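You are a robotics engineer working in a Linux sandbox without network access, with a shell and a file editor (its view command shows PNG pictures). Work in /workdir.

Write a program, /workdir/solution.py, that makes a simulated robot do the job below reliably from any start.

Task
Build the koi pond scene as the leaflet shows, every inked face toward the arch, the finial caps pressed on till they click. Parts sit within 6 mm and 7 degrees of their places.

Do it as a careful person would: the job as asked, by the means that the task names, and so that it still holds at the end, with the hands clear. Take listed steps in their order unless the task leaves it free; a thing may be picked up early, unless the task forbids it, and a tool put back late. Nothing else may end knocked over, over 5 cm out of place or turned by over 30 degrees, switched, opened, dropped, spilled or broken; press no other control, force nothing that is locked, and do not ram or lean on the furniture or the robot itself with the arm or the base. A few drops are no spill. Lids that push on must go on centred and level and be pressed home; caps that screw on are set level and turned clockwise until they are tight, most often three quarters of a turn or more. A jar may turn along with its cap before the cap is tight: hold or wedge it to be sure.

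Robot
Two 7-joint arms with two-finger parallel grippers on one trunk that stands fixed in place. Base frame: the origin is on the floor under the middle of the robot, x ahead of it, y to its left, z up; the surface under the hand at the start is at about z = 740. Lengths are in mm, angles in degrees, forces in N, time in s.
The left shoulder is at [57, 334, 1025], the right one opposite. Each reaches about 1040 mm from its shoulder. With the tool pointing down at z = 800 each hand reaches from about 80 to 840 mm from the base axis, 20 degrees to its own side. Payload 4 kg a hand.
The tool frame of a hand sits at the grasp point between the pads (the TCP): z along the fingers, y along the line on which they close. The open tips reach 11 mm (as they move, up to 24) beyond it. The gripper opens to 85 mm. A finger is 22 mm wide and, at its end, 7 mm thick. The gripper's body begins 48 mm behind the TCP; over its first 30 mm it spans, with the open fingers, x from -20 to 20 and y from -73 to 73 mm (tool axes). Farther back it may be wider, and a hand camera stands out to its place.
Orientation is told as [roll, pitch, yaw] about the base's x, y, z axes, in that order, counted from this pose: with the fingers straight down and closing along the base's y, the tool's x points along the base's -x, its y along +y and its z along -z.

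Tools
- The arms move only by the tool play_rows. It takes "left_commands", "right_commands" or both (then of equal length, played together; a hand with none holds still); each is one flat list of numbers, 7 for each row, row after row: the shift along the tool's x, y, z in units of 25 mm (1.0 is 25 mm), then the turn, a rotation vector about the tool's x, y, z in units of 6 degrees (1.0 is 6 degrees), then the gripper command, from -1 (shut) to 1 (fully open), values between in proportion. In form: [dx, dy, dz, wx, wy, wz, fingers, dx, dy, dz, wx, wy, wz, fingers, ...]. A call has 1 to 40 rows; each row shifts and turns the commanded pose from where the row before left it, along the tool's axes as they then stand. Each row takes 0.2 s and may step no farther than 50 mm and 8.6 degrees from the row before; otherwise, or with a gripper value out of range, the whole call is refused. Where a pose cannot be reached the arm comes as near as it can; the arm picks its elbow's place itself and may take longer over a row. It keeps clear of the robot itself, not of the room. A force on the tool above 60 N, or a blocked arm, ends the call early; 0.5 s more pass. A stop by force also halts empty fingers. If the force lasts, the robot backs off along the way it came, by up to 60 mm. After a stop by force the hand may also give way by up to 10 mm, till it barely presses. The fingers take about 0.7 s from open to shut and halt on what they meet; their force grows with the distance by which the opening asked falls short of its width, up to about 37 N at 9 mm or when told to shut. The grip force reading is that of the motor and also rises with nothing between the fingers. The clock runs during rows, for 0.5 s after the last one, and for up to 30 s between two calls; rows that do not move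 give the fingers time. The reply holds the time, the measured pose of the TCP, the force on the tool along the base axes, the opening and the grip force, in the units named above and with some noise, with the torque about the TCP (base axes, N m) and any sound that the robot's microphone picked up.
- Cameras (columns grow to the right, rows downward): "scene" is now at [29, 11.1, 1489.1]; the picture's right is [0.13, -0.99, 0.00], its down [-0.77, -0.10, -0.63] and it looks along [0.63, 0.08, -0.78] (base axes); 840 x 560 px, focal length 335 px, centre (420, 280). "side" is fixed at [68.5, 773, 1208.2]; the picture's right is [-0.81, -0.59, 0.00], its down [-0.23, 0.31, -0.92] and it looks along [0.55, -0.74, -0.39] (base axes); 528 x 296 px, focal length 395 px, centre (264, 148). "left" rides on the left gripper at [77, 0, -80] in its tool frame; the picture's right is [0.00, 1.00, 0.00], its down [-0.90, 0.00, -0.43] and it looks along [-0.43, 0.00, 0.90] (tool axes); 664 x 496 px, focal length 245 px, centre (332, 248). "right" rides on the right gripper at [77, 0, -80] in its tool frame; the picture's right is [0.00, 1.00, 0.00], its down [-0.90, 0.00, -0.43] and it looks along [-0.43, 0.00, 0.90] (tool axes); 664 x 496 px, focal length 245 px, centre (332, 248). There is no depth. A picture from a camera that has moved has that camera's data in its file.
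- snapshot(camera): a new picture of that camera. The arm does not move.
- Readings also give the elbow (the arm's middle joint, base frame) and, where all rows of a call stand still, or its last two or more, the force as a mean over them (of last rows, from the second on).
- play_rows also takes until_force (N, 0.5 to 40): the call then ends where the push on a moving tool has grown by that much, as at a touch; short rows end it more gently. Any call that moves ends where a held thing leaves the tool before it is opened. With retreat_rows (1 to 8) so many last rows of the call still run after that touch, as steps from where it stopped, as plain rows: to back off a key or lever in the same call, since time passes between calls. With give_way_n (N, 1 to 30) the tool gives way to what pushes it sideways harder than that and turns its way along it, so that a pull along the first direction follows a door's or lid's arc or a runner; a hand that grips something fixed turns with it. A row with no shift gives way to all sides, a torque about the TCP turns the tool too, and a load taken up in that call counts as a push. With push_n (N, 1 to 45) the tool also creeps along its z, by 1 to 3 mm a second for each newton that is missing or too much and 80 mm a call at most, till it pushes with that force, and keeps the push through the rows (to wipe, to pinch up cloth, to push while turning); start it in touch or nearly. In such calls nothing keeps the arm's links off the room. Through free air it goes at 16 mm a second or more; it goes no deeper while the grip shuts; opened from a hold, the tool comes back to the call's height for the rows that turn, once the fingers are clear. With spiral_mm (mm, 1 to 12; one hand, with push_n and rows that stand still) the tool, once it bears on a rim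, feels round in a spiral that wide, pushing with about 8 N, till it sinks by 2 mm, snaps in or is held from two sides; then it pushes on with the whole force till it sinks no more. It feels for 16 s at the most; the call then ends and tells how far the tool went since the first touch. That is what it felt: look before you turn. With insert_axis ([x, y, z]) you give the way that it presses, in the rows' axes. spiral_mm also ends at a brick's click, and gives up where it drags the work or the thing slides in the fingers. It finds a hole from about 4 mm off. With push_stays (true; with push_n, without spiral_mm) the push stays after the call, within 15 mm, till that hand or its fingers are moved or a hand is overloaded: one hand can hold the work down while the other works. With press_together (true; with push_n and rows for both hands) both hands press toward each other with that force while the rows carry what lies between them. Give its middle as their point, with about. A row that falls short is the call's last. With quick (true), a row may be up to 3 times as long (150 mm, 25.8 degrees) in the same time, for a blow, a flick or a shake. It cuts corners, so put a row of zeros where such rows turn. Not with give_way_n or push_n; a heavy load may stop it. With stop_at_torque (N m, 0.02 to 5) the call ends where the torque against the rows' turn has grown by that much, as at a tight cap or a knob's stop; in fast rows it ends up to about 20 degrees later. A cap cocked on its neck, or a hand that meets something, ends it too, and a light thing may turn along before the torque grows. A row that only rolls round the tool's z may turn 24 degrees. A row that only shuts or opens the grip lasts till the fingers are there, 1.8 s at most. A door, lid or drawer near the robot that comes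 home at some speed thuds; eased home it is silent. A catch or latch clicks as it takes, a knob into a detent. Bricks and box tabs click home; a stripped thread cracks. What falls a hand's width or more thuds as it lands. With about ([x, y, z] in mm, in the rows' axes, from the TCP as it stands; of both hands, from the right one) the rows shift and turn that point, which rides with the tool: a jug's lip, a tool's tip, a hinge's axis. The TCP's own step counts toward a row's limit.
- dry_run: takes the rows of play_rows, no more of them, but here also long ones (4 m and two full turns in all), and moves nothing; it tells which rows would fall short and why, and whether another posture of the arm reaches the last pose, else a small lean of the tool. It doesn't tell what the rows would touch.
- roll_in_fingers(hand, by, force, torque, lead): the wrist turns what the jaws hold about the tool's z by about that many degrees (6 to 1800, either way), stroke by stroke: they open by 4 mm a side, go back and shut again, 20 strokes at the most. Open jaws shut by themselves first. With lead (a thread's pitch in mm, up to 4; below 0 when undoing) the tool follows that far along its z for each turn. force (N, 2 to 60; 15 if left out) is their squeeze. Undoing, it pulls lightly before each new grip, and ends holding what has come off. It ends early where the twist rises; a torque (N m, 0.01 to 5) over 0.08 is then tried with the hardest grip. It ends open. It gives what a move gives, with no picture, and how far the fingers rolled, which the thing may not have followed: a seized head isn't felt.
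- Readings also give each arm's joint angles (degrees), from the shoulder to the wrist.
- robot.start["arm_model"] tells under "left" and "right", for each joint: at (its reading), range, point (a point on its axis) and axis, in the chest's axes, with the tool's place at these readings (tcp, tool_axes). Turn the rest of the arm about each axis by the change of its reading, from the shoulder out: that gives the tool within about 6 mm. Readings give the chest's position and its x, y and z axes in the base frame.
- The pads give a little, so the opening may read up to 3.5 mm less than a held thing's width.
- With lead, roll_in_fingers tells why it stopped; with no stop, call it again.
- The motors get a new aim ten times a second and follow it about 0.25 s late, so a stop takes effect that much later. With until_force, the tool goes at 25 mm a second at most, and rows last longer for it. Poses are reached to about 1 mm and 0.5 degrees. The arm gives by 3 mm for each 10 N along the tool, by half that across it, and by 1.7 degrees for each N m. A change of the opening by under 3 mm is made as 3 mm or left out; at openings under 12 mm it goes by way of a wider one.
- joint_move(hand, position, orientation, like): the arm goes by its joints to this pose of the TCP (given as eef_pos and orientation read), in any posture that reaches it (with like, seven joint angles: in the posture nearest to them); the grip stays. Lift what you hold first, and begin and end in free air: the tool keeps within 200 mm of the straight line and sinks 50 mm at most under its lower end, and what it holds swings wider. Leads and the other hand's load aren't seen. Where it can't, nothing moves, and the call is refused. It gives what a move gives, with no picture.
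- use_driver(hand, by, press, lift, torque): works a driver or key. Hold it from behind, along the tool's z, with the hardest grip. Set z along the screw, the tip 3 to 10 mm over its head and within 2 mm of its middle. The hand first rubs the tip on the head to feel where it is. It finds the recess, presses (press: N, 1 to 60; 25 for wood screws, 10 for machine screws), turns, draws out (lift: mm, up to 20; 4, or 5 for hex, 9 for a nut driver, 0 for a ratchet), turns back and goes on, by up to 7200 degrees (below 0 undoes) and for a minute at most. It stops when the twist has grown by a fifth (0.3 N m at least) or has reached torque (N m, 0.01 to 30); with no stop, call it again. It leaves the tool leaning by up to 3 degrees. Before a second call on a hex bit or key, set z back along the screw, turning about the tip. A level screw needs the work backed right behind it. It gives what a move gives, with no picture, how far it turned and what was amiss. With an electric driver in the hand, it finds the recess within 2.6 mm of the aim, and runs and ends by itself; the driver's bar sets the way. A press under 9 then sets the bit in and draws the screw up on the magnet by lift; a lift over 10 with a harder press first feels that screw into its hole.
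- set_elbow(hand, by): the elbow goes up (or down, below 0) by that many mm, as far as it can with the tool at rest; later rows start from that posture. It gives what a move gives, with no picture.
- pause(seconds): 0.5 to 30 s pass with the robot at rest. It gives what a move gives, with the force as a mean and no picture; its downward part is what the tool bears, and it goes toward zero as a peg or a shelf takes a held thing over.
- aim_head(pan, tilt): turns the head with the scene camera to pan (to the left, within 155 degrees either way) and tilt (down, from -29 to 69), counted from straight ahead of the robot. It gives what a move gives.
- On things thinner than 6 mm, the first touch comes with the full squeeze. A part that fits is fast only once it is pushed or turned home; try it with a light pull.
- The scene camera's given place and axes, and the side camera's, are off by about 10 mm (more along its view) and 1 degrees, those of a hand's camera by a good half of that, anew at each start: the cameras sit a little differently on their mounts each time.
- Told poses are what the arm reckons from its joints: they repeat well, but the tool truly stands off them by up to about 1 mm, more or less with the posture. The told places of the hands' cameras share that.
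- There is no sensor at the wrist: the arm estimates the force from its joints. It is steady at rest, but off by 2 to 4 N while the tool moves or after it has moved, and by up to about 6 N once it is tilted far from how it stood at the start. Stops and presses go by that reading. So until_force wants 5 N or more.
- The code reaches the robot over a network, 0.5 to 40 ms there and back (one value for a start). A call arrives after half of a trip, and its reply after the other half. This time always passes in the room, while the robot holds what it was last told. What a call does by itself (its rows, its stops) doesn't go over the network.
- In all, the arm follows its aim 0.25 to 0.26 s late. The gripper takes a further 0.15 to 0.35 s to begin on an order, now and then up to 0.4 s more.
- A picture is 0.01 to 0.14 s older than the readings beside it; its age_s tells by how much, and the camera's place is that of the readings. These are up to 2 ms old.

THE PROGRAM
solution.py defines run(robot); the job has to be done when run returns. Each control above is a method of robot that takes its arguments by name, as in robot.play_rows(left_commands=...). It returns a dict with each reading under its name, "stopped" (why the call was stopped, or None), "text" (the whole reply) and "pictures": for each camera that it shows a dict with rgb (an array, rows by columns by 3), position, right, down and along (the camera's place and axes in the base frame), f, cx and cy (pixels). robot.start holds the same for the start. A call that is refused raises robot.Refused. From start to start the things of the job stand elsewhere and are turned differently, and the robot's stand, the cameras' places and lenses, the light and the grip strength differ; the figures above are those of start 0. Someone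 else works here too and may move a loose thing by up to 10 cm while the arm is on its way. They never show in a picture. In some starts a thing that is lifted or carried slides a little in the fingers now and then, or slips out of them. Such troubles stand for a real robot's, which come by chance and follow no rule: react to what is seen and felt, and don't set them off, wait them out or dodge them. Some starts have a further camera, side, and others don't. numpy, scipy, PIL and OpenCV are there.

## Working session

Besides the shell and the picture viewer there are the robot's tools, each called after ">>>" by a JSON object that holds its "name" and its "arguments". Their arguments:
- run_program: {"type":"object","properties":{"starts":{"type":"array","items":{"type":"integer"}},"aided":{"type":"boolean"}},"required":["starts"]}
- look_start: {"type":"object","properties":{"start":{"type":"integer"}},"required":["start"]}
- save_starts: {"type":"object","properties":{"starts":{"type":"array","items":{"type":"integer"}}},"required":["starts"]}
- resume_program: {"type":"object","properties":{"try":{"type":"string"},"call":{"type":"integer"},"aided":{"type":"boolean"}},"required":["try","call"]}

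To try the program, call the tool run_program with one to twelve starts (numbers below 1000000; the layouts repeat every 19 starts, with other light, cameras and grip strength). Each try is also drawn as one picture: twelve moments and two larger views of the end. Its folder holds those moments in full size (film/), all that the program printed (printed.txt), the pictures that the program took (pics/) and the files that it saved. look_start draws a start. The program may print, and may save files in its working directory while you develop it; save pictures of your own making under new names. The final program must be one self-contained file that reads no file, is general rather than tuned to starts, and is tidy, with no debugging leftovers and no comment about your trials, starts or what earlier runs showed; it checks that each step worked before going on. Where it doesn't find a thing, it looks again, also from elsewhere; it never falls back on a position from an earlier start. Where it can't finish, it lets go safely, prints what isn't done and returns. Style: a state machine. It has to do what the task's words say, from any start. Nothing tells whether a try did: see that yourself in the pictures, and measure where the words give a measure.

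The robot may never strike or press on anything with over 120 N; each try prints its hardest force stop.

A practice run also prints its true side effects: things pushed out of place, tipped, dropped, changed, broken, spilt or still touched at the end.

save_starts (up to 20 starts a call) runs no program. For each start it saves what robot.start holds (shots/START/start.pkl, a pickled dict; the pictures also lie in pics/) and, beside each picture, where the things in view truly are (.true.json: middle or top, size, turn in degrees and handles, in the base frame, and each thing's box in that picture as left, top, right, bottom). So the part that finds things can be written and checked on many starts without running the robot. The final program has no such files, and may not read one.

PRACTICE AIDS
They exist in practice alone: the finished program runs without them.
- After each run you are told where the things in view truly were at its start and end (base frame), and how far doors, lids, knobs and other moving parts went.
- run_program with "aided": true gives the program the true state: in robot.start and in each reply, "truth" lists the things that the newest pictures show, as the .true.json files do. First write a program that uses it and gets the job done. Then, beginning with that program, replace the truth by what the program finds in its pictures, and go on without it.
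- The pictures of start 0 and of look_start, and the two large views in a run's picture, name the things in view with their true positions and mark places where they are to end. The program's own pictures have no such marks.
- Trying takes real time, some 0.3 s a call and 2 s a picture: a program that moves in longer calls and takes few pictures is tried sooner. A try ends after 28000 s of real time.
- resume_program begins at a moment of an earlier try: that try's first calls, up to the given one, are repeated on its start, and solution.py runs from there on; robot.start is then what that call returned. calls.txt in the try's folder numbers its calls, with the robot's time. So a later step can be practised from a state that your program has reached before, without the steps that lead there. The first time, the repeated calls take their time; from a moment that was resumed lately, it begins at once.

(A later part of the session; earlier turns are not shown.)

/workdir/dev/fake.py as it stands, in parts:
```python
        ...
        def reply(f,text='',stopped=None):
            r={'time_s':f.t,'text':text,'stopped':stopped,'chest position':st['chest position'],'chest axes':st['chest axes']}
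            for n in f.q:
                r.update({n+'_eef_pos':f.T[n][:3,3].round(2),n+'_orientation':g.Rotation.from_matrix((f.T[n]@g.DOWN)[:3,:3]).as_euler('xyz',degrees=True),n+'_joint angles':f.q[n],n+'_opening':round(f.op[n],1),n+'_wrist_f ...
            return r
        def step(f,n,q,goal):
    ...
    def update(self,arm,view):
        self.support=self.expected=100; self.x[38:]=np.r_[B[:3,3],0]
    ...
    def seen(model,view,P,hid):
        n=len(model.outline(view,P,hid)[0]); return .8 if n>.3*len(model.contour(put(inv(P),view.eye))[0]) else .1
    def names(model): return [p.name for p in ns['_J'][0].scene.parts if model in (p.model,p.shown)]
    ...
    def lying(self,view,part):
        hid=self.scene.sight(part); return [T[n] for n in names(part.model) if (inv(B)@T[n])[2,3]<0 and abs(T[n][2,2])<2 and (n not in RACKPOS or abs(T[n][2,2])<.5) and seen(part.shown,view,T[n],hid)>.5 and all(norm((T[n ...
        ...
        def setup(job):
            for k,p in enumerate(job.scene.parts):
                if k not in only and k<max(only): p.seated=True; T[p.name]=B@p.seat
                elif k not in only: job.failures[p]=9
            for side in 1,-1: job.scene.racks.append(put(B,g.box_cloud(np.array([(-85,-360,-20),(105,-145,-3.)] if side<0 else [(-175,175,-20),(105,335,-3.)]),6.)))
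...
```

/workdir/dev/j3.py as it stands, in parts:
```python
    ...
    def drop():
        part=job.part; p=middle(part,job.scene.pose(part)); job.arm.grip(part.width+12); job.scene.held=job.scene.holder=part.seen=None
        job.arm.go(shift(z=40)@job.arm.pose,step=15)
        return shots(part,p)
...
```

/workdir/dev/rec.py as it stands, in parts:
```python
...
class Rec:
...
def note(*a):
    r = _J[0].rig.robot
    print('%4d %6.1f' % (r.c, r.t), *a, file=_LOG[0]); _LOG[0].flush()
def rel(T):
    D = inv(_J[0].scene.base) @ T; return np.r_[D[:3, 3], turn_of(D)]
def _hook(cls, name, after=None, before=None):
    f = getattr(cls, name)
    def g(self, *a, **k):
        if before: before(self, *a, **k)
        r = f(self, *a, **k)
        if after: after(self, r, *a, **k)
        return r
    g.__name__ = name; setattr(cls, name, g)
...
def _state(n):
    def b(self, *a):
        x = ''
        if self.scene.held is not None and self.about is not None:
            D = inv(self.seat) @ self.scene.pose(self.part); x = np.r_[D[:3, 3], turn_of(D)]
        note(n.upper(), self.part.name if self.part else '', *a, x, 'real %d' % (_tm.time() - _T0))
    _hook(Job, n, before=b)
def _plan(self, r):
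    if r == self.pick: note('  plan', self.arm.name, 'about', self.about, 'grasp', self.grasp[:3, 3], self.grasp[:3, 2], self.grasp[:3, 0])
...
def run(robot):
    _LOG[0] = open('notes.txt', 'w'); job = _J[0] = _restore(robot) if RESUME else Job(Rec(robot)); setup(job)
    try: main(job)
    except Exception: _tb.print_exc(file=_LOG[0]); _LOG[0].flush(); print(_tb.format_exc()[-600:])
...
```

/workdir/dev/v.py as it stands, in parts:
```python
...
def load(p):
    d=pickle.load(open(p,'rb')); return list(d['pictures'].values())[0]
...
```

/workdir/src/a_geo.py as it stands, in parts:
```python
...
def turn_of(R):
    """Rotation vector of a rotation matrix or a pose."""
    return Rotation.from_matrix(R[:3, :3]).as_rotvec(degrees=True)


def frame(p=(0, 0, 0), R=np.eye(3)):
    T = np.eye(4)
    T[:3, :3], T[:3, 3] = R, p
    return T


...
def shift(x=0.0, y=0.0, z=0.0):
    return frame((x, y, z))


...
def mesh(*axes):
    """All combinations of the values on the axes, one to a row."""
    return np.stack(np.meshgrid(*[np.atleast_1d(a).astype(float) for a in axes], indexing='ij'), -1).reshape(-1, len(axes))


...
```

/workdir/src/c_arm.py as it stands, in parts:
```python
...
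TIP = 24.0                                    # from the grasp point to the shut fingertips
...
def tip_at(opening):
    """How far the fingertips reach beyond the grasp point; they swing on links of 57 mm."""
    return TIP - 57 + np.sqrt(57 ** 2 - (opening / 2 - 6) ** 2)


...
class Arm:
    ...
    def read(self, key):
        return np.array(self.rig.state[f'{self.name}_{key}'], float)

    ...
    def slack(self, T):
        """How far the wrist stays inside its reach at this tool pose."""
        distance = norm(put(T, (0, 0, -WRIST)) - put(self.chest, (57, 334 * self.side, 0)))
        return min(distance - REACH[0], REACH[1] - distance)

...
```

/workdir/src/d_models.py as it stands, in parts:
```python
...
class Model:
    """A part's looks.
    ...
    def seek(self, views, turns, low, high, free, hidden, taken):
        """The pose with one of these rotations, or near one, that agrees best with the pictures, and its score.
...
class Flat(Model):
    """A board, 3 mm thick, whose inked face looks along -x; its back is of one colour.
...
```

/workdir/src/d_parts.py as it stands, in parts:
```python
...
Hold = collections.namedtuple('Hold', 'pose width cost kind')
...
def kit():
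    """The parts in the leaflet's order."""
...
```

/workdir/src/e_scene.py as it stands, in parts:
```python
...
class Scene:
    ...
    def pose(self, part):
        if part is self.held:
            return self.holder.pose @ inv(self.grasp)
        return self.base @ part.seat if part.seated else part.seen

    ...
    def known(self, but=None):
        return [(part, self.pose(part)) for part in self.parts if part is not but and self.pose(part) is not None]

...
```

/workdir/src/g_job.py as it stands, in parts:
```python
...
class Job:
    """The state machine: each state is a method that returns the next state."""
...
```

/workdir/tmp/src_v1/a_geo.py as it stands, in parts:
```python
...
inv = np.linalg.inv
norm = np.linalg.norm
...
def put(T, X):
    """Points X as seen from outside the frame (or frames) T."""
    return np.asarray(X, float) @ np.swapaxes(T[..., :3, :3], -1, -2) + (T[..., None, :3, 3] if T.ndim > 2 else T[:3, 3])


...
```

```bash
cd /workdir; cat dev/rec.py dev/fake.py dev/mk.py; ls dev; cat dev/j1.py dev/j3.py dev/dd.py
```

```text
# ---- development recorder
import pickle as _pk, time as _tm, sys as _sys, traceback as _tb
np.set_printoptions(precision=2, suppress=True, linewidth=200)
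class Rec:
    def __init__(s, robot):
        s.r = robot; s.start = robot.start; s.Refused = robot.Refused; s.f = open('log.pkl', 'wb'); s.n = 0; s.t = 0; s.c = 0
        _pk.dump(('start', {}, {k: v for k, v in robot.start.items() if k != 'pictures'}), s.f)
    def __getattr__(s, name):
        def f(**kw):
            s.c += 1
            try: r = getattr(s.r, name)(**kw)
            except s.r.Refused as e:
                _pk.dump((name, kw, str(e)), s.f); raise
            s.t = r.get('time_s', s.t); q = dict(r)
            if name == 'snapshot':
                s.n += 1
                q['pictures'] = {c: {**p, 'rgb': cv2.imencode('.png', np.asarray(p['rgb']))[1]} for c, p in r['pictures'].items()}
            _pk.dump((name, kw, q), s.f); s.f.flush()
            return r
        return f
_LOG = [None]; _J = [None]; _MATCHES = []; _T0 = _tm.time()
def note(*a):
    r = _J[0].rig.robot
    print('%4d %6.1f' % (r.c, r.t), *a, file=_LOG[0]); _LOG[0].flush()
def rel(T):
    D = inv(_J[0].scene.base) @ T; return np.r_[D[:3, 3], turn_of(D)]
def _hook(cls, name, after=None, before=None):
    f = getattr(cls, name)
    def g(self, *a, **k):
        if before: before(self, *a, **k)
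        r = f(self, *a, **k)
        if after: after(self, r, *a, **k)
        return r
    g.__name__ = name; setattr(cls, name, g)
def _m(self, r, views, *a, **k):
    J = _J[0]; n = ([p.name for p in J.scene.parts if self in (p.model, p.shown)] + ['peg'])[0].split('left ')[-1]
    _MATCHES.append((J.rig.robot.n, self, views, r[0], r[1], a[-1], n)); note('    match', n, len(views), '%.2f' % r[1], rel(r[0]))
    if len(_MATCHES) > 3 and not _KEEP: del _MATCHES[0]
_KEEP = False
def _look(self, r):
    t = self.rig.tracker; r.n = self.rig.robot.n
    note('  look', self.name, '#%d' % r.n, t.support, t.expected, t.x[38:], 'err', put(self.error, self.told[:3, 3]) - self.told[:3, 3], 'q', self.read('joint angles').round().astype(int))
def _call(self, r, tool, **k):
    t = r['text']; snd = [l for l in t.split('\n') if 'sound' in l.lower() or 'heard' in l.lower() or 'click' in l.lower() or 'thud' in l.lower()]
    h = k.get('hand') or ('left' if 'left_commands' in k else 'right')
    if r['stopped'] or snd or tool == 'joint_move' or 'push_n' in k or 'until_force' in k:
        note('   ', tool, h, {a: b for a, b in k.items() if 'commands' not in a and a not in ('position', 'orientation', 'like', 'hand')}, str(r['stopped'])[:90], snd, 'F', r[h + '_wrist_force'], 'op', r[h + '_opening'], 'z', r[h + '_eef_pos'][2], 'q', np.round(r[h + '_joint angles']).astype(int))
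def _grip(self, r, w):
    if w < 80: note('    grip', self.name, w, self.opening, self.read('grasp_force'))
def _state(n):
    def b(self, *a):
        x = ''
        if self.scene.held is not None and self.about is not None:
            D = inv(self.seat) @ self.scene.pose(self.part); x = np.r_[D[:3, 3], turn_of(D)]
        note(n.upper(), self.part.name if self.part else '', *a, x, 'real %d' % (_tm.time() - _T0))
    _hook(Job, n, before=b)
def _plan(self, r):
    if r == self.pick: note('  plan', self.arm.name, 'about', self.about, 'grasp', self.grasp[:3, 3], self.grasp[:3, 2], self.grasp[:3, 0])
def _gauge(self, r, *a, **k):
    D = inv(self.scene.grasp @ inv(self.grasp)); E = inv(self.seat) @ self.scene.pose(self.part)
    note('  gauge slide', np.r_[D[:3, 3], turn_of(D)], 'at', np.r_[E[:3, 3], turn_of(E)])
def _route(self, r, arm, goal, *a, **k):
    if r is None: note('    no route', arm.name, rel(goal)[:3] if arm.rig.tracker.placed else '', 'slack %.0f' % arm.slack(goal))
_hook(Model, 'match', _m); _hook(Arm, 'look', _look); _hook(Rig, 'call', _call); _hook(Arm, 'grip', _grip); _hook(Job, 'plan', _plan); _hook(Job, 'gauge', _gauge); _hook(Pilot, 'route', _route)
for _n in 'find_base survey search locate pick carry align insert release feel recover finish check inspect press fetch set_down hand_over'.split():
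    if hasattr(Job, _n): _state(_n)
def _ckpt(self):
    r = self.rig.robot; t = self.tracker; P = self.scene.parts
    d = dict(tr={k: v for k, v in vars(t).items() if k != 'hidden'}, parts=[(p.seen, p.seated) for p in P], racks=self.scene.racks,
             arms=[(a.aim, a.width) for a in self.rig.arms], start={k: v for k, v in r.start.items() if k != 'pictures'}, state={k: v for k, v in self.rig.state.items() if k != 'pictures'},
             part=P.index(self.part) if self.part else None, arm=self.arm and self.arm.name, grasp=self.grasp, about=self.about, held=self.scene.held is not None, sgrasp=self.scene.grasp)
    _pk.dump(d, open('ck%d.pkl' % r.c, 'wb'))
for _n in 'choose carry align feel'.split():
    if hasattr(Job, _n): _hook(Job, _n, before=_ckpt)
RESUME = None
def _restore(robot):
    import glob
    d = _pk.load(open(glob.glob('/workdir/runs/%s/ck%d.pkl' % RESUME)[0], 'rb'))
    r = Rec(robot); r.start = {**d['start'], **d['state']}; r.c = RESUME[1]; r.f.seek(0); r.f.truncate(); _pk.dump(('start', {}, r.start), r.f)
    job = Job(r); vars(job.tracker).update(d['tr']); job.scene.racks = d['racks']
    for p, (a, b) in zip(job.scene.parts, d['parts']): p.seen, p.seated = a, b
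    for a, (aim, w) in zip(job.rig.arms, d['arms']): a.aim, a.width = aim, w
    job.part = None if d['part'] is None else job.scene.parts[d['part']]; job.arm = d['arm'] and getattr(job.rig, d['arm']); job.grasp, job.about = d['grasp'], d['about']
    if d['held']: job.scene.held, job.scene.holder, job.scene.grasp = job.part, job.arm, d['sgrasp']
    return job
def setup(job): pass
def run(robot):
    _LOG[0] = open('notes.txt', 'w'); job = _J[0] = _restore(robot) if RESUME else Job(Rec(robot)); setup(job)
    try: main(job)
    except Exception: _tb.print_exc(file=_LOG[0]); _LOG[0].flush(); print(_tb.format_exc()[-600:])
def main(job): job.run()
"""kinematic stand-in: python fake.py start [seed]"""
import sys, pickle, types, time
from logv import *
OFF=[(0,0),(-50,-50),(0,-100),(0,50),(-100,-100),(-50,-100),(0,-100),(0,-100),(-50,0),(50,-50),(50,-100),(-100,0),(-150,-50),(-50,0),(-100,0),(-50,50),(-50,0),(-100,-150),(0,50)]
RACKPOS={'left reed':(85,-335),'right reed':(85,-175),'sky':(85,255),'blue wave':(25,255),'teal wave':(-35,255),'green wave':(-95,255),'pebbles':(-155,255),'white koi':(10,-165),'yellow koi':(10,-250),'orange koi':(10,-335),'red koi':(-65,-335),'left lily':(-65,-250),'right lily':(-65,-170),'left post':(85,-282),'right post':(85,-228)}
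def play(s,seed=0,job=None,caps=None,only=None,prep=None):
    ns={}; d='/workdir/tmp/f%d_%d'%(s,seed); os.makedirs(d,exist_ok=True); os.chdir(d)
    exec(compile(source(job).replace("def _ckpt(self):","def _ckpt(self):\n    return"),'sol','exec'),ns); g=types.SimpleNamespace(**ns); rng=np.random.default_rng(seed*100+s)
    put,shift,spin,inv,frame,norm=g.put,g.shift,g.spin,g.inv,g.frame,g.norm
    st=pickle.load(open('/workdir/shots/%d/start.pkl'%s,'rb')); B=shift(615+OFF[s][0],100+OFF[s][1],769)
    body=g.Rig(types.SimpleNamespace(start=st)); kit=g.kit(); T={}
    for p in kit:
        if p.name in RACKPOS: T[p.name]=B@shift(*RACKPOS[p.name],-3)
    T['beam']=B@shift(-150-10*rng.random(),rng.uniform(-20,20),-20)@spin(z=rng.choice([0,0,-15,20]))
    for k,n in enumerate(('left cap','right cap')):
        while True:
            c=caps[k] if caps else (rng.uniform(-180,-95),rng.uniform(-340,-150),rng.uniform(0,360)) if k==0 or rng.random()<.75 else (rng.uniform(120,200),rng.uniform(-320,-215),rng.uniform(0,360))
            T[n]=B@shift(*c[:2],-20)@spin(z=c[2])@kit[-1].rests[0]; X=put(inv(B)@T[n],kit[-1].model.cloud)
            if caps or ((X[:,0].max()<-85.5 or X[:,0].min()>105.5) and (k==0 or norm((T[n]-T['left cap'])[:3,3])>38)): break
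    models={p.name:p.model for p in kit}
    class Fake:
        class Refused(Exception): pass
        def __init__(f):
            f.start=st; f.t=0; f.q={a.name:a.read('joint angles') for a in body.arms}; f.T={a.name:a.chain(f.q[a.name])[0] for a in body.arms}; f.op={'left':85.,'right':85.}; f.held={}; f.hard=[]
            f.start={**st,**f.reply()}
        def reply(f,text='',stopped=None):
            r={'time_s':f.t,'text':text,'stopped':stopped,'chest position':st['chest position'],'chest axes':st['chest axes']}
            for n in f.q:
                r.update({n+'_eef_pos':f.T[n][:3,3].round(2),n+'_orientation':g.Rotation.from_matrix((f.T[n]@g.DOWN)[:3,:3]).as_euler('xyz',degrees=True),n+'_joint angles':f.q[n],n+'_opening':round(f.op[n],1),n+'_wrist_force':np.zeros(3),n+'_grasp_force':0})
            return r
        def step(f,n,q,goal):
            a=getattr(body,n); low,high=a.model['range'].T
            for k in range(25):
                tool,points,axes=a.chain(q); miss=np.r_[goal[:3,3]-tool[:3,3],5*g.turn_of(goal@inv(tool))]
                if norm(miss)<.1: return q,True
                J=np.vstack([np.radians(np.cross(axes,tool[:3,3]-points)).T,5*axes.T]); w=np.clip(np.minimum(q-low,high-q)/25,.02,1)
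                undo=w[:,None]*J.T@inv(J*w@J.T+.02*np.eye(6)); ease=(np.clip(low+25-q,0,None)-np.clip(q-high+25,0,None))*.1*(k==0); s=undo@miss+ease-undo@J@ease
                q=np.clip(q+s/max(1,np.abs(s).max()/10),low,high)
            return q,norm(miss)<3
        def meets(f,n,q):
            def bones(n,q):
                tool,P,_=getattr(body,n).chain(q); W=put(tool,(0,0,-309)); E=P[3]; return np.vstack([np.linspace(E,W,9),np.linspace(W,put(tool,(0,0,-110)),5)])
            o='left' if n=='right' else 'right'; return g.cKDTree(bones(o,f.q[o])).query(bones(n,q))[0].min()<112
        def rows(f,kw):
            n='left' if 'left_commands' in kw else 'right'; return n,np.reshape(kw[n+'_commands'],(-1,7))
        def dry_run(f,**kw):
            n,rows=f.rows(kw); q,A=f.q[n],f.T[n]
            if len(rows)>40: raise f.Refused('long')
            for r in rows:
                Z=A@g.twist(np.r_[r[:3]*25,r[3:6]*6]); m=int(max(norm(r[:3])*25/40,norm(r[3:6])*6/8))+1
                for t in np.arange(1,m+1)/m:
                    q,ok=f.step(n,q,g.between(A,Z,t))
                    if not ok or f.meets(n,q): return f.reply('would fall short')
                A=Z
            return f.reply('ok')
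        def play_rows(f,until_force=None,**kw):
            n,rows=f.rows(kw); A=f.T[n]; text=''; f.t+=.5
            assert len(rows)<=40 and norm(rows[:,:3],axis=1).max()<=2 and norm(rows[:,3:6],axis=1).max()*6<=8.6
            for r in rows:
                A=A@g.twist(np.r_[r[:3]*25,r[3:6]*6]); f.t+=.2
                if n in f.held and 'cap' in f.held[n][0] and until_force and r[:3]@A[2,:3]<0:
                    P=inv(B)@A@f.held[n][1]
                    if P[2,2]>.99 and 110<P[2,3]<133: 
                        text='heard: snap' if until_force>15 else ''; return f.reply(text,'force')
                q,ok=f.step(n,f.q[n],A); f.q[n]=q; f.T[n]=getattr(body,n).chain(q)[0] if not ok else A
                if not ok: return f.reply('short','short')
                w=(r[6]+1)*42.5
                if n in f.held:
                    T[f.held[n][0]]=f.T[n]@f.held[n][1]
                    if w>f.op[n]:
                        name=f.held.pop(n)[0]; P=inv(B)@T[name]
                        if 'cap' in name and P[2,3]<20: T[name]=shift(z=-10.3-P[2,3])@T[name]
                    else: continue
                if w<f.op[n]:
                    for name,m in models.items():
                        X=put(inv(f.T[n])@T[name],m.cloud); X=X[(abs(X[:,0])<11)&(X[:,2]<24)&(X[:,2]>-14)&(abs(X[:,1])<f.op[n]/2)]
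                        if len(X) and np.ptp(X[:,1])>w: w=np.ptp(X[:,1]); f.held[n]=(name,inv(f.T[n])@T[name]); break
                f.op[n]=w
            return f.reply(text)
        def joint_move(f,hand,position,orientation,like):
            goal=frame(position,g.Rotation.from_euler('xyz',orientation,degrees=True).as_matrix())@g.DOWN; q,e=getattr(body,hand).posture(goal,np.array(like))
            if e<0 or f.meets(hand,q): raise f.Refused('no')
            f.q[hand],f.T[hand]=q,goal; f.t+=8
            if hand in f.held: T[f.held[hand][0]]=goal@f.held[hand][1]
            return f.reply()
        def pause(f,seconds): f.t+=seconds+.5; return f.reply()
        def snapshot(f,camera):
            C=f.T[camera]@g.CAMERA; return {**f.reply(),'pictures':{camera:dict(rgb=np.zeros((496,664,3),np.uint8),position=C[:3,3],right=C[:3,0],down=C[:3,1],along=C[:3,2],f=245.,cx=332,cy=248)}}
    F=Fake()
    def update(self,arm,view):
        self.support=self.expected=100; self.x[38:]=np.r_[B[:3,3],0]
    g.Tracker.update=update; ns['find_base']=lambda v,t:np.r_[B[:3,3],0]
    def seen(model,view,P,hid):
        n=len(model.outline(view,P,hid)[0]); return .8 if n>.3*len(model.contour(put(inv(P),view.eye))[0]) else .1
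    def names(model): return [p.name for p in ns['_J'][0].scene.parts if model in (p.model,p.shown)]
    def match(self,views,batches,free,hid):
        C=np.vstack(batches); N=names(self)
        if not N: return (B@shift(150,0,-24)@spin(y=29),.8)
        d=[norm(C[:,:3,3]-T[n][:3,3],axis=1).min() for n in N]; P=T[N[int(np.argmin(d))]]; return (P,seen(self,views[0],P,hid)) if min(d)<8 else (C[0],0.)
    g.Model.match=match; ns['_hook'](g.Model,'match',ns['_m'])
    def lying(self,view,part):
        hid=self.scene.sight(part); return [T[n] for n in names(part.model) if (inv(B)@T[n])[2,3]<0 and abs(T[n][2,2])<2 and (n not in RACKPOS or abs(T[n][2,2])<.5) and seen(part.shown,view,T[n],hid)>.5 and all(norm((T[n]-P)[:3,3])>5 for _,P in self.scene.known(part))]
    g.Job.find_lying=lying
    class R:
        def __init__(r,f): r.f=io.BytesIO(); r.start=f.start; r.Refused=f.Refused; r.n=r.c=r.t=0
        def __getattr__(r,name):
            def call(**kw): r.c+=1; x=getattr(F,name)(**kw); r.t=F.t; r.n+=name=='snapshot'; return x
            return call
    ns['Rec']=R
    if only:
        def setup(job):
            for k,p in enumerate(job.scene.parts):
                if k not in only and k<max(only): p.seated=True; T[p.name]=B@p.seat
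                elif k not in only: job.failures[p]=9
            for side in 1,-1: job.scene.racks.append(put(B,g.box_cloud(np.array([(-85,-360,-20),(105,-145,-3.)] if side<0 else [(-175,175,-20),(105,335,-3.)]),6.)))
        ns['setup']=setup
    if prep: prep(ns,T,B,F)
    out=io.StringIO(); t0=time.time()
    with contextlib.redirect_stdout(out): ns['run'](F)
    N=open('notes.txt').read()
    print(s,seed,'t %.0f'%F.t,'real %.0f'%(time.time()-t0),'swings',N.count('joint_move'),'noroute',N.count('no route'),'|',out.getvalue().replace('\n',' | ')[:700],flush=True)
    return ns
if __name__=='__main__':
    for s in eval(sys.argv[1]+','): play(s,int(sys.argv[2]) if len(sys.argv)>2 else 0,only=eval(sys.argv[3]) if len(sys.argv)>3 else None)
import sys; sys.path.insert(0,'/workdir/dev')
from logv import source
s=source(sys.argv[1] if len(sys.argv)>1 else None); compile(s,'s','exec'); open('/workdir/solution.py','w').write(s)
cal1.py
cal2.py
cal3.py
cal4.py
cal5.py
dd.py
e1.py
e2.py
e3.py
e4.py
e5.py
e6.py
e7.py
ed.py
fake.py
g.py
gp.py
gp2.py
h1.py
h2.py
h3.py
h4.py
h5.py
h6.py
h7.py
h8.py
h9.py
j1.py
j2.py
j3.py
lib0.py
lib1.py
logv.py
mk.py
ov.py
rec.py
rows.py
rr.py
sv.py
t1.py
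t10.py
t11.py
t12.py
t13.py
t2.py
t3.py
t4.py
t5.py
t6.py
t7.py
t8.py
t9.py
v.py
def setup(job):
    for p in job.scene.parts[:13]: job.failures[p] = 9
DROP={'left reed':.75,'blue wave':.45,'white koi':.55,'yellow koi':.5,'green wave':.8,'left lily':.35,'pebbles':.3,'left post':.45}
DROP2={'right reed':.3,'sky':.5,'orange koi':.6,'teal wave':.65,'red koi':.8,'right lily':.7,'right post':.8}
def setup(job):
    carry=job.carry; insert=job.insert
    def shots(part,p):
        arm=job.arm; sets=[]
        a=job.rig.right if (inv(job.scene.base)@np.r_[p,1])[1]<40 else job.rig.left
        job.pilot.park(job.rig.other(a))
        for spot in (290,70,0),(290,55,-55),(290,55,55),(280,35,0):
            v=job.pilot.watch(a,np.r_[p[:2],job.scene.top]+(25,0,0),spot)
            if v: sets.append(dict(vars(v)))
        _pk.dump(dict(views=sets,part=part.name,fell=p,base=job.scene.base,parts=[(q.seen,q.seated) for q in job.scene.parts],racks=job.scene.racks),open('drop_%s.pkl'%part.name.replace(' ','_'),'wb'))
        job.failures[part]=9
        return job.choose
    def drop():
        part=job.part; p=middle(part,job.scene.pose(part)); job.arm.grip(part.width+12); job.scene.held=job.scene.holder=part.seen=None
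        job.arm.go(shift(z=40)@job.arm.pose,step=15)
        return shots(part,p)
    def c():
        D=DROP if job.scene.base[0,3]<540 else DROP2
        if job.part.name not in D: return carry()
        job.make_room(job.arm, job.over_seat(12), job.over_seat(80))
        path=job.pilot.route(job.arm,job.over_seat(HOVER),job.arm.opening)
        if path is None: return drop()
        A=job.arm.pose; L=[apart(a,b)[0] for a,b in zip([A]+path,path)]; s=D[job.part.name]*sum(L)
        for T,l in zip(path,L):
            if s<l:
                rows=job.arm.rows(job.arm.aim,[inv(job.arm.error)@between(A,T,s/l)],30,8)
                for r in rows[-2:]: r[6]=-.6
                job.arm.play(rows); job.arm.aim=job.arm.told; return drop()
            job.arm.go(T,step=30); s-=l; A=T
    job.carry=c
    job.insert=lambda: drop() if job.misses>3 else insert()
    rec=job.recover
    def r(t):
        if job.part and job.part.fell is not None and job.failures[job.part]<9: print('NATURAL',t); return shots(job.part,job.part.fell)
        return rec(t)
    job.recover=r
    for p in job.scene.parts[15:]: job.failures[p]=9
from logv import *; from v import *
import types, time
ns={}; exec(compile(source(),'sol','exec'),ns); g=types.SimpleNamespace(**ns); globals().update({k:v for k,v in ns.items() if k[0]!='_' and k not in ('run','main','setup','source','note')})
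ORDER=[p.name for p in kit()]
FILES=sorted(glob.glob('/workdir/runs/*/drop_*.pkl'),key=lambda f:(f.split('/')[3],ORDER.index(f.split('drop_')[1][:-4].replace('_',' ').rstrip('0123456789'))))
ST=pickle.load(open('/workdir/shots/0/start.pkl','rb'))
def case(k):
    d=pickle.load(open(FILES[k],'rb')); job=Job(types.SimpleNamespace(start=ST,c=0,t=0,n=0)); B=d['base']; job.tracker.place_base(np.r_[B[:3,3],turn_of(B)[2]])
    ns['_J'][0]=job; ns['_LOG'][0]=io.StringIO()
    for p,(a,b) in zip(job.scene.parts,d['parts']): p.seen,p.seated=a,b
    job.scene.racks=d['racks']; views=[]
    for w in d['views']:
        v=View.__new__(View); vars(v).update(w); views.append(v)
    job.part=job.scene.parts[ORDER.index(d['part'])]; job.part.fell=d['fell']
    return job,job.part,views
def survey(run,f='s_%s'):
    d=pickle.load(open('/workdir/tmp/'+f%run+'.pkl','rb')); job=Job(types.SimpleNamespace(start=ST,c=0,t=0,n=0)); B=d['base']; job.tracker.place_base(np.r_[B[:3,3],turn_of(B)[2]])
    ns['_J'][0]=job; ns['_LOG'][0]=io.StringIO(); views=[]
    for w in d['views']:
        v=View.__new__(View); vars(v).update(w); views.append(v)
    return job,views
```

```bash
cd /workdir; cat dev/logv.py dev/ed.py dev/v.py dev/h1.py; cat dev/h5.py; ls tmp | head -100; cat dev/ov.py
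```

```text
import pickle, cv2, numpy as np, glob, io, contextlib, os
def readlog(run):
    out=[]
    with open(glob.glob('/workdir/runs/%s/log.pkl'%run)[0],'rb') as f:
        while True:
            try: out.append(pickle.load(f))
            except Exception: break
    return out
def pic(e):
    p=dict(list(e[2]['pictures'].values())[0]); p['rgb']=cv2.imdecode(p['rgb'],1); return p
class End(BaseException): pass
class Replay:
    """strict: replays calls in order"""
    class Refused(Exception): pass
    def __init__(s,run,upto=None):
        s.log=readlog(run)[:upto]; s.start=s.log[0][2]; s.k=0; s.c=0; s.t=0; s.n=0
    def __getattr__(s,name):
        def f(**kw):
            if s.k+1>=len(s.log): raise End()
            e=s.log[s.k+1]
            if e[0]!=name: print('DIVERGED',s.c+1,e[0],name); raise End()
            s.c+=1; s.k+=1
            if isinstance(e[2],str): raise s.Refused(e[2])
            r=dict(e[2]); s.t=r.get('time_s',s.t)
            if name=='snapshot': r['pictures']={kw['camera']:pic(e)}; s.n+=1
            return r
        return f
def source(job=None):
    return ''.join(open(f).read() for f in sorted(glob.glob('/workdir/src/*.py')))+open('/workdir/dev/rec.py').read()+(open('/workdir/dev/'+job).read() if job else '')
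def replay(run,src=None,upto=None):
    """re-runs a program (the run's own if none is given) on the run's log"""
    ns={}; os.chdir('/workdir/tmp'); exec(compile(src or open(glob.glob('/workdir/runs/%s/solution.py'%run)[0]).read(),'sol','exec'),ns)
    views=[]; V=ns['View']; init=V.__init__
    def hook(self,p): init(self,p); views.append(self)
    V.__init__=hook; ns['Rec']=lambda r:setattr(r,'f',io.BytesIO()) or r; ns['_KEEP']=True
    try: ns['run'](Replay(run,upto))
    except End: pass
    os.chdir('/workdir/dev')
    return ns,views,ns['_J'][0]
def ortho(v,T,y0,y1,z0,z1,s,grid=10,x=-1.5):
    ys=y1-np.arange(int((y1-y0)*s))/s; zs=z1-np.arange(int((z1-z0)*s))/s
    Y,Z=np.meshgrid(ys,zs); X=np.stack([Y*0+x,Y,Z],-1)@T[:3,:3].T+T[:3,3]
    im=v.pick(v.project(X),method=cv2.INTER_CUBIC)
    im=np.clip(255*(np.clip(im,0,255)/255)**.7,0,255).astype(np.uint8)
    if grid:
        for y in range(int(np.ceil(y0/grid))*grid,int(y1)+1,grid):
            for z in range(int(np.ceil(z0/grid))*grid,int(z1)+1,grid):
                cv2.circle(im,(int(round((y1-y)*s)),int(round((z1-z)*s))),2,(0,255,255) if y==0 or z==0 else (255,0,255),-1)
    return im
def pics(run):
    return [pic(e)['rgb'] for e in readlog(run) if e[0]=='snapshot']
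def overlay(ns,m,size=440):
    """crops of a logged match with its contour"""
    n,model,views,T,sc,hid,name=m; out=[]
    for v in views:
        px=v.project(ns['put'](T,model.cloud)); c=(px.min(0)+px.max(0))/2; r=max(np.ptp(px,axis=0).max()*.62,45); k=size/2/r
        M=np.array([[-k,0,size/2+k*c[0]],[0,-k,size/2+k*c[1]]])
        im=cv2.warpAffine(v.rgb,M,(size,size),flags=cv2.INTER_CUBIC); im=np.clip(255*(np.clip(im,0,255)/255)**.75,0,255).astype(np.uint8)
        for q in v.project(ns['put'](T,model.outline(v,T,lambda v,X:np.any([ns['boxes_hide'](b,ns['put'](u,v.eye),ns['put'](u,X)) for u,b in v.hands],0))[0])): cv2.circle(im,tuple(np.int32((M@np.r_[q,1]).round())),1,(0,255,255),-1)
        cv2.putText(im,'#%d %s %.2f'%(getattr(v,'n',0),name,sc),(4,16),0,.55,(255,0,255),2); out.append(im)
    return out
def sub(f,a,b,c=1):
    f='/workdir/'+f; s=open(f).read(); assert s.count(a)>=1,(f,a); open(f,'w').write(s.replace(a,b) if c==0 else s.replace(a,b,c))
import pickle, numpy as np, cv2, sys, json
from PIL import Image
def load(p):
    d=pickle.load(open(p,'rb')); return list(d['pictures'].values())[0]
def loadpng(p):
    d=json.load(open(p[:-4]+'.json')); d={k:(np.array(v) if isinstance(v,list) else v) for k,v in d.items()}
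    d['rgb']=np.array(Image.open(p).convert('RGB')); return d
def up(im,s): return cv2.resize(im,None,fx=s,fy=s,interpolation=cv2.INTER_CUBIC)
def save(im,n): Image.fromarray(np.ascontiguousarray(im)).save('/workdir/tmp/'+n+'.png')
def grid(ims,c):
    ims=list(ims)
    h=max(i.shape[0] for i in ims); w=max(i.shape[1] for i in ims)
    ims=[np.pad(i,((0,h-i.shape[0]),(0,w-i.shape[1]),(0,0))) for i in ims]
    while len(ims)%c: ims.append(np.zeros_like(ims[0]))
    return np.vstack([np.hstack(ims[i:i+c]) for i in range(0,len(ims),c)])
from dd import *
BINS=16
def edge_maps(view, inks, skip):
    """For each direction in the picture, where a patch of one of the inks ends in that direction."""
    rgb=cv2.GaussianBlur(view.rgb*np.float32(100/view.white),(0,0),0.6)
    like=np.float32(np.max([likeness(rgb,np.array(ink)*k) for ink in inks for k in (1,1.7)],0))*~skip
    at=lambda im,d: cv2.warpAffine(im,np.c_[np.eye(2),-d],im.shape[1::-1],borderMode=cv2.BORDER_REPLICATE)
    maps=[]
    for t in np.arange(BINS)*2*np.pi/BINS:
        n=1.6*np.array([np.cos(t),np.sin(t)]); s=n[::-1]*(1,-1); a=at(rgb,-n)
        change=np.abs(a-at(rgb,n)).sum(2)-np.abs(at(rgb,s)-at(rgb,-s)).sum(2)
        maps.append(at(like,-1.2*n)*np.clip(change/(0.2*a.sum(2)+7),0,1))
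    return maps
def attitudes(step,rolls):
    out=[]
    for tilt in span(0,180,step):
        n=max(1,round(360*np.sin(np.radians(tilt))/step))
        for az in np.arange(n)*360/n:
            out+=[(az,tilt,r) for r in rolls]
    return Rotation.from_euler('ZYZ',out,degrees=True).as_matrix()
def hunt(model,views,turns,low,high,rise,skips):
    radius=norm(model.high-model.low)/2; step=max(radius/12,2.)
    xs,ys,zs=(np.arange(a,b,step) for a,b in zip(low,(*high[:2],low[2]+rise+2*radius+2*step)))
    grid=mesh(zs,xs,ys)[:,[1,2,0]]; stride=np.array([len(ys),1,len(xs)*len(ys)]); centre=np.r_[(low[:2]+high[:2])/2,low[2]+25]
    volumes=[]
    for view,skip in zip(views,skips):
        k=2*int(round(step*view.f/norm(view.eye-centre)))+1; px=view.project(grid).reshape(-1,len(ys),2).astype(np.float32)
        disc=cv2.getStructuringElement(cv2.MORPH_ELLIPSE,(k,k))
        volumes.append([view.pick(px,np.uint8(3.4*cv2.blur(cv2.dilate(m,disc),(k//2+1,)*2)+.5),cv2.INTER_NEAREST).ravel() for m in edge_maps(view,model.palette,skip)])
    found=[]; size=(int(rise/step)+1)*stride[2]; per=84//len(views)
    for R in turns:
        corner=(model.hull@R.T).min(0); total=np.zeros(size,np.uint8)
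        for j,(view,volume) in enumerate(zip(views,volumes)):
            X,_,along,out,_=model.contour((view.eye-centre)@R); i=((np.arange(per)+j/len(views))*len(X)/per).astype(int)
            sight=unit(centre-view.eye); n=np.cross(along[i]@R.T,sight); n*=np.sign((n*(out[i]@R.T)).sum(1))[:,None]
            d=view.project(centre+n)-view.project(centre)
            bins=np.round(np.arctan2(d[:,1],d[:,0])*BINS/2/np.pi).astype(int)%BINS
            for b,o in zip(bins.tolist(),(np.round((X[i]@R.T-corner)/step).clip(0).astype(int)@stride).tolist()): total+=volume[b][o:o+size]
        k=total.argmax(); found.append((total[k]/(3*per*len(views)),frame(grid[k]-corner,R)))
    found.sort(key=lambda f:-f[0])
    return found,step
def prep(model):
    from scipy.spatial import ConvexHull
    model.hull=model.cloud[ConvexHull(model.cloud).vertices]
    model.palette=[tuple(x) for x in np.unique(model.inks[model.rim],axis=0)] if isinstance(model,Flat) else [b[0] for b in model.bodies]
def skip_mask(job,part,view):
    m=np.zeros(view.rgb.shape[:2],np.uint8)
    for p,T in job.scene.known(part):
        if likeness(np.array(p.model.ink,float),part.model.ink)>.2:
            X=put(T,p.model.cloud); X=X[X[:,2]>job.scene.top-3] if not p.rests else X
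            for u in view.project(X): cv2.circle(m,np.int32(u),4,1,-1)
    return m>0
def show(views,model,T,txt,size=300):
    out=[]
    for v in views:
        px=v.project(put(T,model.cloud)); c=(px.min(0)+px.max(0))/2; r=max(np.ptp(px,axis=0).max()*.62,60); k=size/2/r
        M=np.array([[-k,0,size/2+k*c[0]],[0,-k,size/2+k*c[1]]]); im=np.uint8(cv2.warpAffine(v.rgb,M,(size,size),flags=cv2.INTER_CUBIC).clip(0,255))
        for q in v.project(put(T,model.contour(put(inv(T),v.eye))[0])): cv2.circle(im,tuple(np.int32((M@np.r_[q,1]).round())),1,(255,0,255),-1)
        cv2.putText(im,txt,(4,16),0,.5,(0,0,255),2); out.append(im)
    return out
if __name__=='__main__':
    for k in eval(sys.argv[1]):
        job,part,views=case(k); m=part.model; prep(m); t0=time.time(); views=views[:3]
        r=110+norm(m.high-m.low)/2; g0=job.scene.ground-5
        turns=attitudes(12,span(0,348,12))@turn((0,-90,0)) if isinstance(m,Flat) else attitudes(7,(0,45))
        found,step=hunt(m,views,turns,np.r_[part.fell[:2]-r,g0],np.r_[part.fell[:2]+r,0],34,[skip_mask(job,part,v) for v in views])
        print(k,part.name,len(turns),'%.1f s'%(time.time()-t0),np.round([f[0] for f in found[:200:25]],2),flush=True)
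        pickle.dump((found[:600],step),open('/workdir/tmp/h%d.pkl'%k,'wb'))
from dd import *
from h1 import show
if __name__=='__main__':
  for k in eval(sys.argv[1]):
    job,part,views=case(k); m=part.model; t0=time.time()
    if k==0: job.scene.parts[0].seen=None
    r=100+m.size/2; g0=job.scene.ground-5; hid=job.scene.sight(part)
    turns=attitudes(12,span(0,348,12))@turn((0,-90,0)) if isinstance(m,Flat) else attitudes(7,(0,45))
    T,s=m.seek(views,turns,np.r_[part.fell[:2]-r,g0],np.r_[part.fell[:2]+r,g0+34],np.array([4,4,4,4,4,4.]),hid,[job.scene.taken(v,part) for v in views])
    print(k,part.name,'%.1f s'%(time.time()-t0),'%.2f'%s,'nx',T[:3,0].round(2),'low %.1f'%(put(T,m.cloud)[:,2].min()-job.scene.top),[np.round(m.pattern(v,T,hid),3).tolist() for v in views] if isinstance(m,Flat) else '',flush=True)
    pickle.dump((T,s),open('/workdir/tmp/g%d.pkl'%k,'wb'))
017_start2.png
017_start4.png
a.png
a017_start2.png
a017_start4.png
b.png
c.png
ck101.pkl
ck102.pkl
ck107.pkl
ck115.pkl
ck120.pkl
ck122.pkl
ck126.pkl
ck133.pkl
ck136.pkl
ck140.pkl
ck151.pkl
ck155.pkl
ck159.pkl
ck167.pkl
ck169.pkl
ck176.pkl
ck180.pkl
ck192.pkl
ck197.pkl
ck199.pkl
ck203.pkl
ck205.pkl
ck208.pkl
ck209.pkl
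ck213.pkl
ck214.pkl
ck215.pkl
ck229.pkl
ck235.pkl
ck240.pkl
ck250.pkl
ck260.pkl
ck267.pkl
ck278.pkl
ck286.pkl
ck299.pkl
ck313.pkl
ck317.pkl
ck333.pkl
ck343.pkl
ck350.pkl
ck366.pkl
ck376.pkl
ck384.pkl
ck400.pkl
ck413.pkl
ck418.pkl
ck433.pkl
ck449.pkl
ck457.pkl
ck475.pkl
ck485.pkl
ck492.pkl
ck508.pkl
ck522.pkl
ck528.pkl
ck543.pkl
ck553.pkl
ck560.pkl
ck576.pkl
ck588.pkl
ck596.pkl
ck611.pkl
ck627.pkl
ck631.pkl
ck645.pkl
ck661.pkl
ck665.pkl
ck679.pkl
ck68.pkl
ck693.pkl
ck697.pkl
ck710.pkl
ck72.pkl
ck726.pkl
ck730.pkl
ck74.pkl
ck744.pkl
ck767.pkl
ck771.pkl
ck797.pkl
ck80.pkl
ck819.pkl
ck823.pkl
ck83.pkl
ck840.pkl
ck844.pkl
ck861.pkl
ck865.pkl
ck88.pkl
ck882.pkl
ck886.pkl
ck94.pkl
import sys; from logv import *; from v import *
run=sys.argv[1]; sel=sys.argv[2] if len(sys.argv)>2 else '-6:'
ns,views,job=replay(run)
M=ns['_MATCHES']; ms=eval('M[%s]'%sel) if ':' in sel else [m for m in M if m[0] in eval(sel+',')]
ims=[i for m in ms for i in overlay(ns,m)]
save(grid(ims,min(4,len(ims))),'ov')
```

```bash
cd /workdir; rm tmp/ck*.pkl; cat > /tmp/e.py <<'EOF'
import re
s=open('/workdir/dev/rec.py').read()
a=s.index("def _plan(self, r):"); b=s.index("def setup(job): pass")
new='''def _plan(self, r):
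    if r == self.pick: note('  plan', self.arm.name, self.hold.kind, 'w %.1f' % self.hold.width, 'off', self.offset, 'tips', put(self.hold.pose, (0, 0, TIP)), 'z', (self.part.seen @ self.hold.pose)[:3, 2], 'part', rel(self.part.seen))
def _cons(self, r): note('  about', self.about)
def _gauge(self, r, *a, **k):
    J = _J[0]; D = inv(self.scene.grasp @ inv(J.hold.pose)); E = inv(self.scene.base @ J.part.seat) @ self.scene.pose(J.part)
    note('  gauge slide', np.r_[D[:3, 3], turn_of(D)], 'at', np.r_[E[:3, 3], turn_of(E)])
def _route(self, r, arm, goal, *a, **k):
    if r is None: note('    no route', arm.name, rel(goal)[:3] if arm.rig.tracker.placed else '', 'slack %.0f' % arm.slack(goal))
def _seek(self, r, views, *a, **k):
    J = _J[0]; n = [p.name for p in J.scene.parts if self in (p.model, p.shown)][0].split('left ')[-1]
    _MATCHES.append((J.rig.robot.n, self, views, r[0], r[1], a[-2], n)); note('    seek', n, len(views), '%.2f' % r[1], rel(r[0]), 'low %.1f' % (put(r[0], self.cloud)[:, 2].min() - J.scene.ground), 'real %d' % (_tm.time() - _T0))
    if not _KEEP: _pk.dump(dict(views=[dict(vars(v)) for v in views], args=a[:4], part=n, found=r, **_snap(J)), open('seek%d_%d.pkl' % (J.rig.robot.c, len(_MATCHES)), 'wb')) if _SEEKS and len(views) > 1 else None
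_SEEKS = True
_hook(Model, 'match', _m); _hook(Model, 'seek', _seek); _hook(Arm, 'look', _look); _hook(Rig, 'call', _call); _hook(Arm, 'grip', _grip); _hook(Job, 'plan', _plan); _hook(Job, 'consider', _cons); _hook(Scout, 'gauge', _gauge); _hook(Scout, 'gauge_afresh', _gauge); _hook(Pilot, 'route', _route)
for _n in 'find_base survey search locate plan pick consider carry align insert release feel recover finish check press press_home present set_down hand_over give_up inspect'.split():
    if hasattr(Job, _n): _state(_n)
_PF = 'seen near strayed seated failures'.split()
def _snap(self):
    r = self.rig.robot; t = self.tracker; P = self.scene.parts
    return dict(tr={k: v for k, v in vars(t).items() if k != 'hidden'}, parts=[{**{k: getattr(p, k) for k in _PF}, 'plain': p.shown is p.model} for p in P], racks=self.scene.racks,
             arms=[(a.aim, a.width) for a in self.rig.arms], start={k: v for k, v in r.start.items() if k != 'pictures'}, state={k: v for k, v in self.rig.state.items() if k != 'pictures'},
             index=P.index(self.part) if self.part else None, arm=self.arm and self.arm.name, hold=self.hold and tuple(self.hold), offset=self.offset, about=self.about, held=self.scene.held is not None, sgrasp=self.scene.grasp, swidth=self.scene.width)
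def _ckpt(self):
    _pk.dump(_snap(self), open('ck%d.pkl' % self.rig.robot.c, 'wb'))
for _n in 'choose carry align feel consider plan hand_over'.split():
    if hasattr(Job, _n): _hook(Job, _n, before=_ckpt)
RESUME = None
def _load(job, d):
    vars(job.tracker).update(d['tr']); job.scene.racks = d['racks']
    for p, f in zip(job.scene.parts, d['parts']):
        vars(p).update({k: f[k] for k in _PF})
        if f['plain']: p.shown = p.model
    for a, (aim, w) in zip(job.rig.arms, d['arms']): a.aim, a.width = aim, w
    job.part = None if d['index'] is None else job.scene.parts[d['index']]; job.arm = d['arm'] and getattr(job.rig, d['arm']); job.hold, job.offset, job.about = d['hold'] and Hold(*d['hold']), d['offset'], d['about']
    if d['held']: job.scene.held, job.scene.holder, job.scene.grasp, job.scene.width = job.part, job.arm, d['sgrasp'], d['swidth']
    return job
def _restore(robot):
    import glob
    d = _pk.load(open(glob.glob('/workdir/runs/%s/ck%d.pkl' % RESUME)[0], 'rb'))
    r = Rec(robot); r.start = {**d['start'], **d['state']}; r.c = RESUME[1]; r.f.seek(0); r.f.truncate(); _pk.dump(('start', {}, r.start), r.f)
    return _load(Job(r), d)
def go_on(job, state):
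    job.find_base = getattr(job, state); job.run()
'''
open('/workdir/dev/rec.py','w').write(s[:a]+new+s[b:])

s=open('/workdir/dev/fake.py').read()
a=s.index("    def lying(self,view,part):"); b=s.index("    class R:")
s=s[:a]+'''    def seek(self,views,turns,low,high,free,hid,taken):
        J=ns['_J'][0]; best=(frame(low),0.)
        for n in names(self):
            X=put(T[n],self.cloud); P=T[n]
            if any(p is not J.part and p.model is self and norm((P-Q)[:3,3])<5 for p,Q in J.scene.known()): continue
            if (X[:,:2].min(0)>low[:2]).all() and (X[:,:2].max(0)<high[:2]).all() and low[2]-2<X[:,2].min()<high[2]+2 and np.mean([seen(self,v,P,hid) for v in views])>.44:
                if (len(turns)>100 or abs(turns[0][2]@P[2,:3])>.9): best=(P,.8)
        return best
    g.Model.seek=seek; ns['_SEEKS']=False; ns['_hook'](g.Model,'seek',ns['_seek']); g.Flat.faced=lambda self,views,pose,hid:pose
    g.Model.refine=lambda self,views,pose,free,hid:pose
'''+s[b:]
s=s.replace("job.failures[p]=9","p.failures=99")
a=s.index("            for side in 1,-1: job.scene.racks"); b=s.index("        ns['setup']=setup")
s=s[:a]+"            for side in 1,-1: job.scene.racks.append((B,np.array([(-85,-360,-20),(105,-145,-3.)] if side<0 else [(-175,175,-20),(105,335,-3.)])))\n"+s[b:]
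s=s.replace("@kit[-1].rests[0]; X=","@shift(z=9.7)@frame(R=kit[-1].rests[0]); X=")
s=s.replace("""                        if 'cap' in name and P[2,3]<20: T[name]=shift(z=-10.3-P[2,3])@T[name]""",
"""                        if put(P,models[name].cloud)[:,2].min()<-18: T[name]=shift(z=-20-put(P,models[name].cloud)[:,2].min())@T[name]""")
s=s.replace("""                q,ok=f.step(n,f.q[n],A); f.q[n]=q;""","""                if until_force and n not in f.held and r[:3]@A[2,:3]<0 and put(inv(B)@A,g.mesh(0,(-f.op[n]/2,f.op[n]/2),g.tip_at(f.op[n])))[:,2].min()<f.floor:
                    f.T[n]=shift(z=f.floor-put(inv(B)@A,g.mesh(0,(-f.op[n]/2,f.op[n]/2),g.tip_at(f.op[n])))[:,2].min())@A; return f.reply(text,'force')
                if f.drop and n in f.held and f.drop(f,n): f.held.pop(n); f.op[n]=0; return f.reply(text,'the held thing left the tool')
                q,ok=f.step(n,f.q[n],A); f.q[n]=q;""")
s=s.replace("f.held={}; f.hard=[]","f.held={}; f.drop=None; f.floor=-24")
s=s.replace("(X[:,2]<24)&(X[:,2]>-14)","(X[:,2]<g.tip_at(w if w>30 else 20)+.5)&(X[:,2]>-14)")
s=s.replace("""                    for name,m in models.items():
""","""                    for name,m in sorted(models.items(),key=lambda x:norm(put(T[x[0]],x[1].middle)-f.T[n][:3,3])):
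""")
open('/workdir/dev/fake.py','w').write(s)
EOF
python /tmp/e.py; grep -n "rests\[0\]" dev/fake.py; cd dev; export OMP_NUM_THREADS=1 OPENBLAS_NUM_THREADS=1; time python fake.py 0; tail -30 ../tmp/f0_0/notes.txt | cut -c1-220
```

```text
18:            T[n]=B@shift(*c[:2],-20)@spin(z=c[2])@shift(z=9.7)@frame(R=kit[-1].rests[0]); X=put(inv(B)@T[n],kit[-1].model.cloud)
0 0 t 686 real 65 swings 2 noroute 3 | The scene is built. | 
 637  636.6     match cap 1 0.80 [ -76.   99.  134.   -0.    0. -105.]
 637  636.6 LOCATE right cap  real 58
 641  639.9   look right #103 100 100 [615. 100. 769.   0.] err [0. 0. 0.] q [ -2  56 -56  78  32  80 126]
 645  643.0   look right #104 100 100 [615. 100. 769.   0.] err [0. 0. 0.] q [-20  46 -71 117  59  47 153]
 645  643.0     seek cap 2 0.80 [-178.6  -185.48  -10.3    24.61   87.54  -24.61] low 0.0 real 58
 645  643.0 PLAN right cap  real 58
 645  643.0   plan right usual w 19.4 off 0 tips [ 4.44  0.   12.34] z [-0.29  0.18 -0.94] part [-178.6  -185.48  -10.3    24.61   87.54  -24.61]
 645  643.0 PICK right cap  real 59
 647  643.0     no route right [-161.06 -196.19   67.81] slack 204
 652  647.4     no route right [-161.06 -196.19   67.81] slack 204
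 655  657.5     joint_move right {} None [] F [0. 0. 0.] op 85.0 z 1089.0 q [-40  20 -40  82   2  99 -32]
 659  660.8   look right #105 100 100 [615. 100. 769.   0.] err [0. 0. 0.] q [  0  48 -35  89  10  61 -65]
 659  660.8     match cap 1 0.80 [-178.6  -185.48  -10.3    24.61   87.54  -24.61]
 661  663.6     play_rows right {'until_force': 12} None [] F [0. 0. 0.] op 28.4 z 776.82 q [  1  53 -33  91  12  53 -64]
 662  664.5     grip right 0 19.4 0.0
 663  665.8 CONSIDER right cap [ 110.08  -76.72 -119.79  -57.05   76.27   57.05] real 61
 663  665.8   about 90
 663  665.8 CARRY right cap [ -86.47  102.59 -119.79   91.7    51.45  -91.7 ] real 61
 667  672.9 FEEL right cap [ 0.  0. 23. -0. -0.  0.] real 63
 669  673.9   look right #106 100 100 [615. 100. 769.   0.] err [0. 0. 0.] q [-36  89 -92  98  39  35  55]
 671  677.3     play_rows right {'until_force': 6} force [] F [0. 0. 0.] op 19.4 z 923.21 q [-36  91 -90  98  40  34  56]
 671  677.3 PRESS right cap [-0.01  0.    2.66  0.    0.    0.  ] real 63
 672  678.0     play_rows right {'until_force': 25} force ['heard: snap'] F [0. 0. 0.] op 19.4 z 923.21 q [-36  91 -90  98  40  34  56]
 673  678.7 RELEASE right cap [-0.01  0.    2.66  0.    0.    0.  ] real 63
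 674  679.6     grip right 28.9 28.9 0.0
 675  680.9 CHECK right cap  real 63
 677  681.9   look right #107 100 100 [615. 100. 769.   0.] err [0. 0. 0.] q [-36  89 -92  98  39  35  55]
 677  681.9     match cap 1 0.80 [-75.99 -99.   133.66   0.     0.    90.  ]
 677  681.9     match cap 1 0.80 [-75.99 -99.   133.66   0.     0.    90.  ]
 677  681.9 FINISH   real 63
real	1m4.952s
user	1m4.785s
sys	0m0.088s
```

```bash
cd /workdir; cat > dev/j1.py <<'EOF'
def setup(job):
    for p in job.scene.parts[:13]: p.failures = 99
EOF
python dev/mk.py j1.py; cd dev; export OMP_NUM_THREADS=1 OPENBLAS_NUM_THREADS=1; (python fake.py 1,2,3,4,5,6,7,8,9,10,11,12,13,14,15,16,17,18 > ../tmp/fake.out 2>&1 &)
```

```text
(no output)
```

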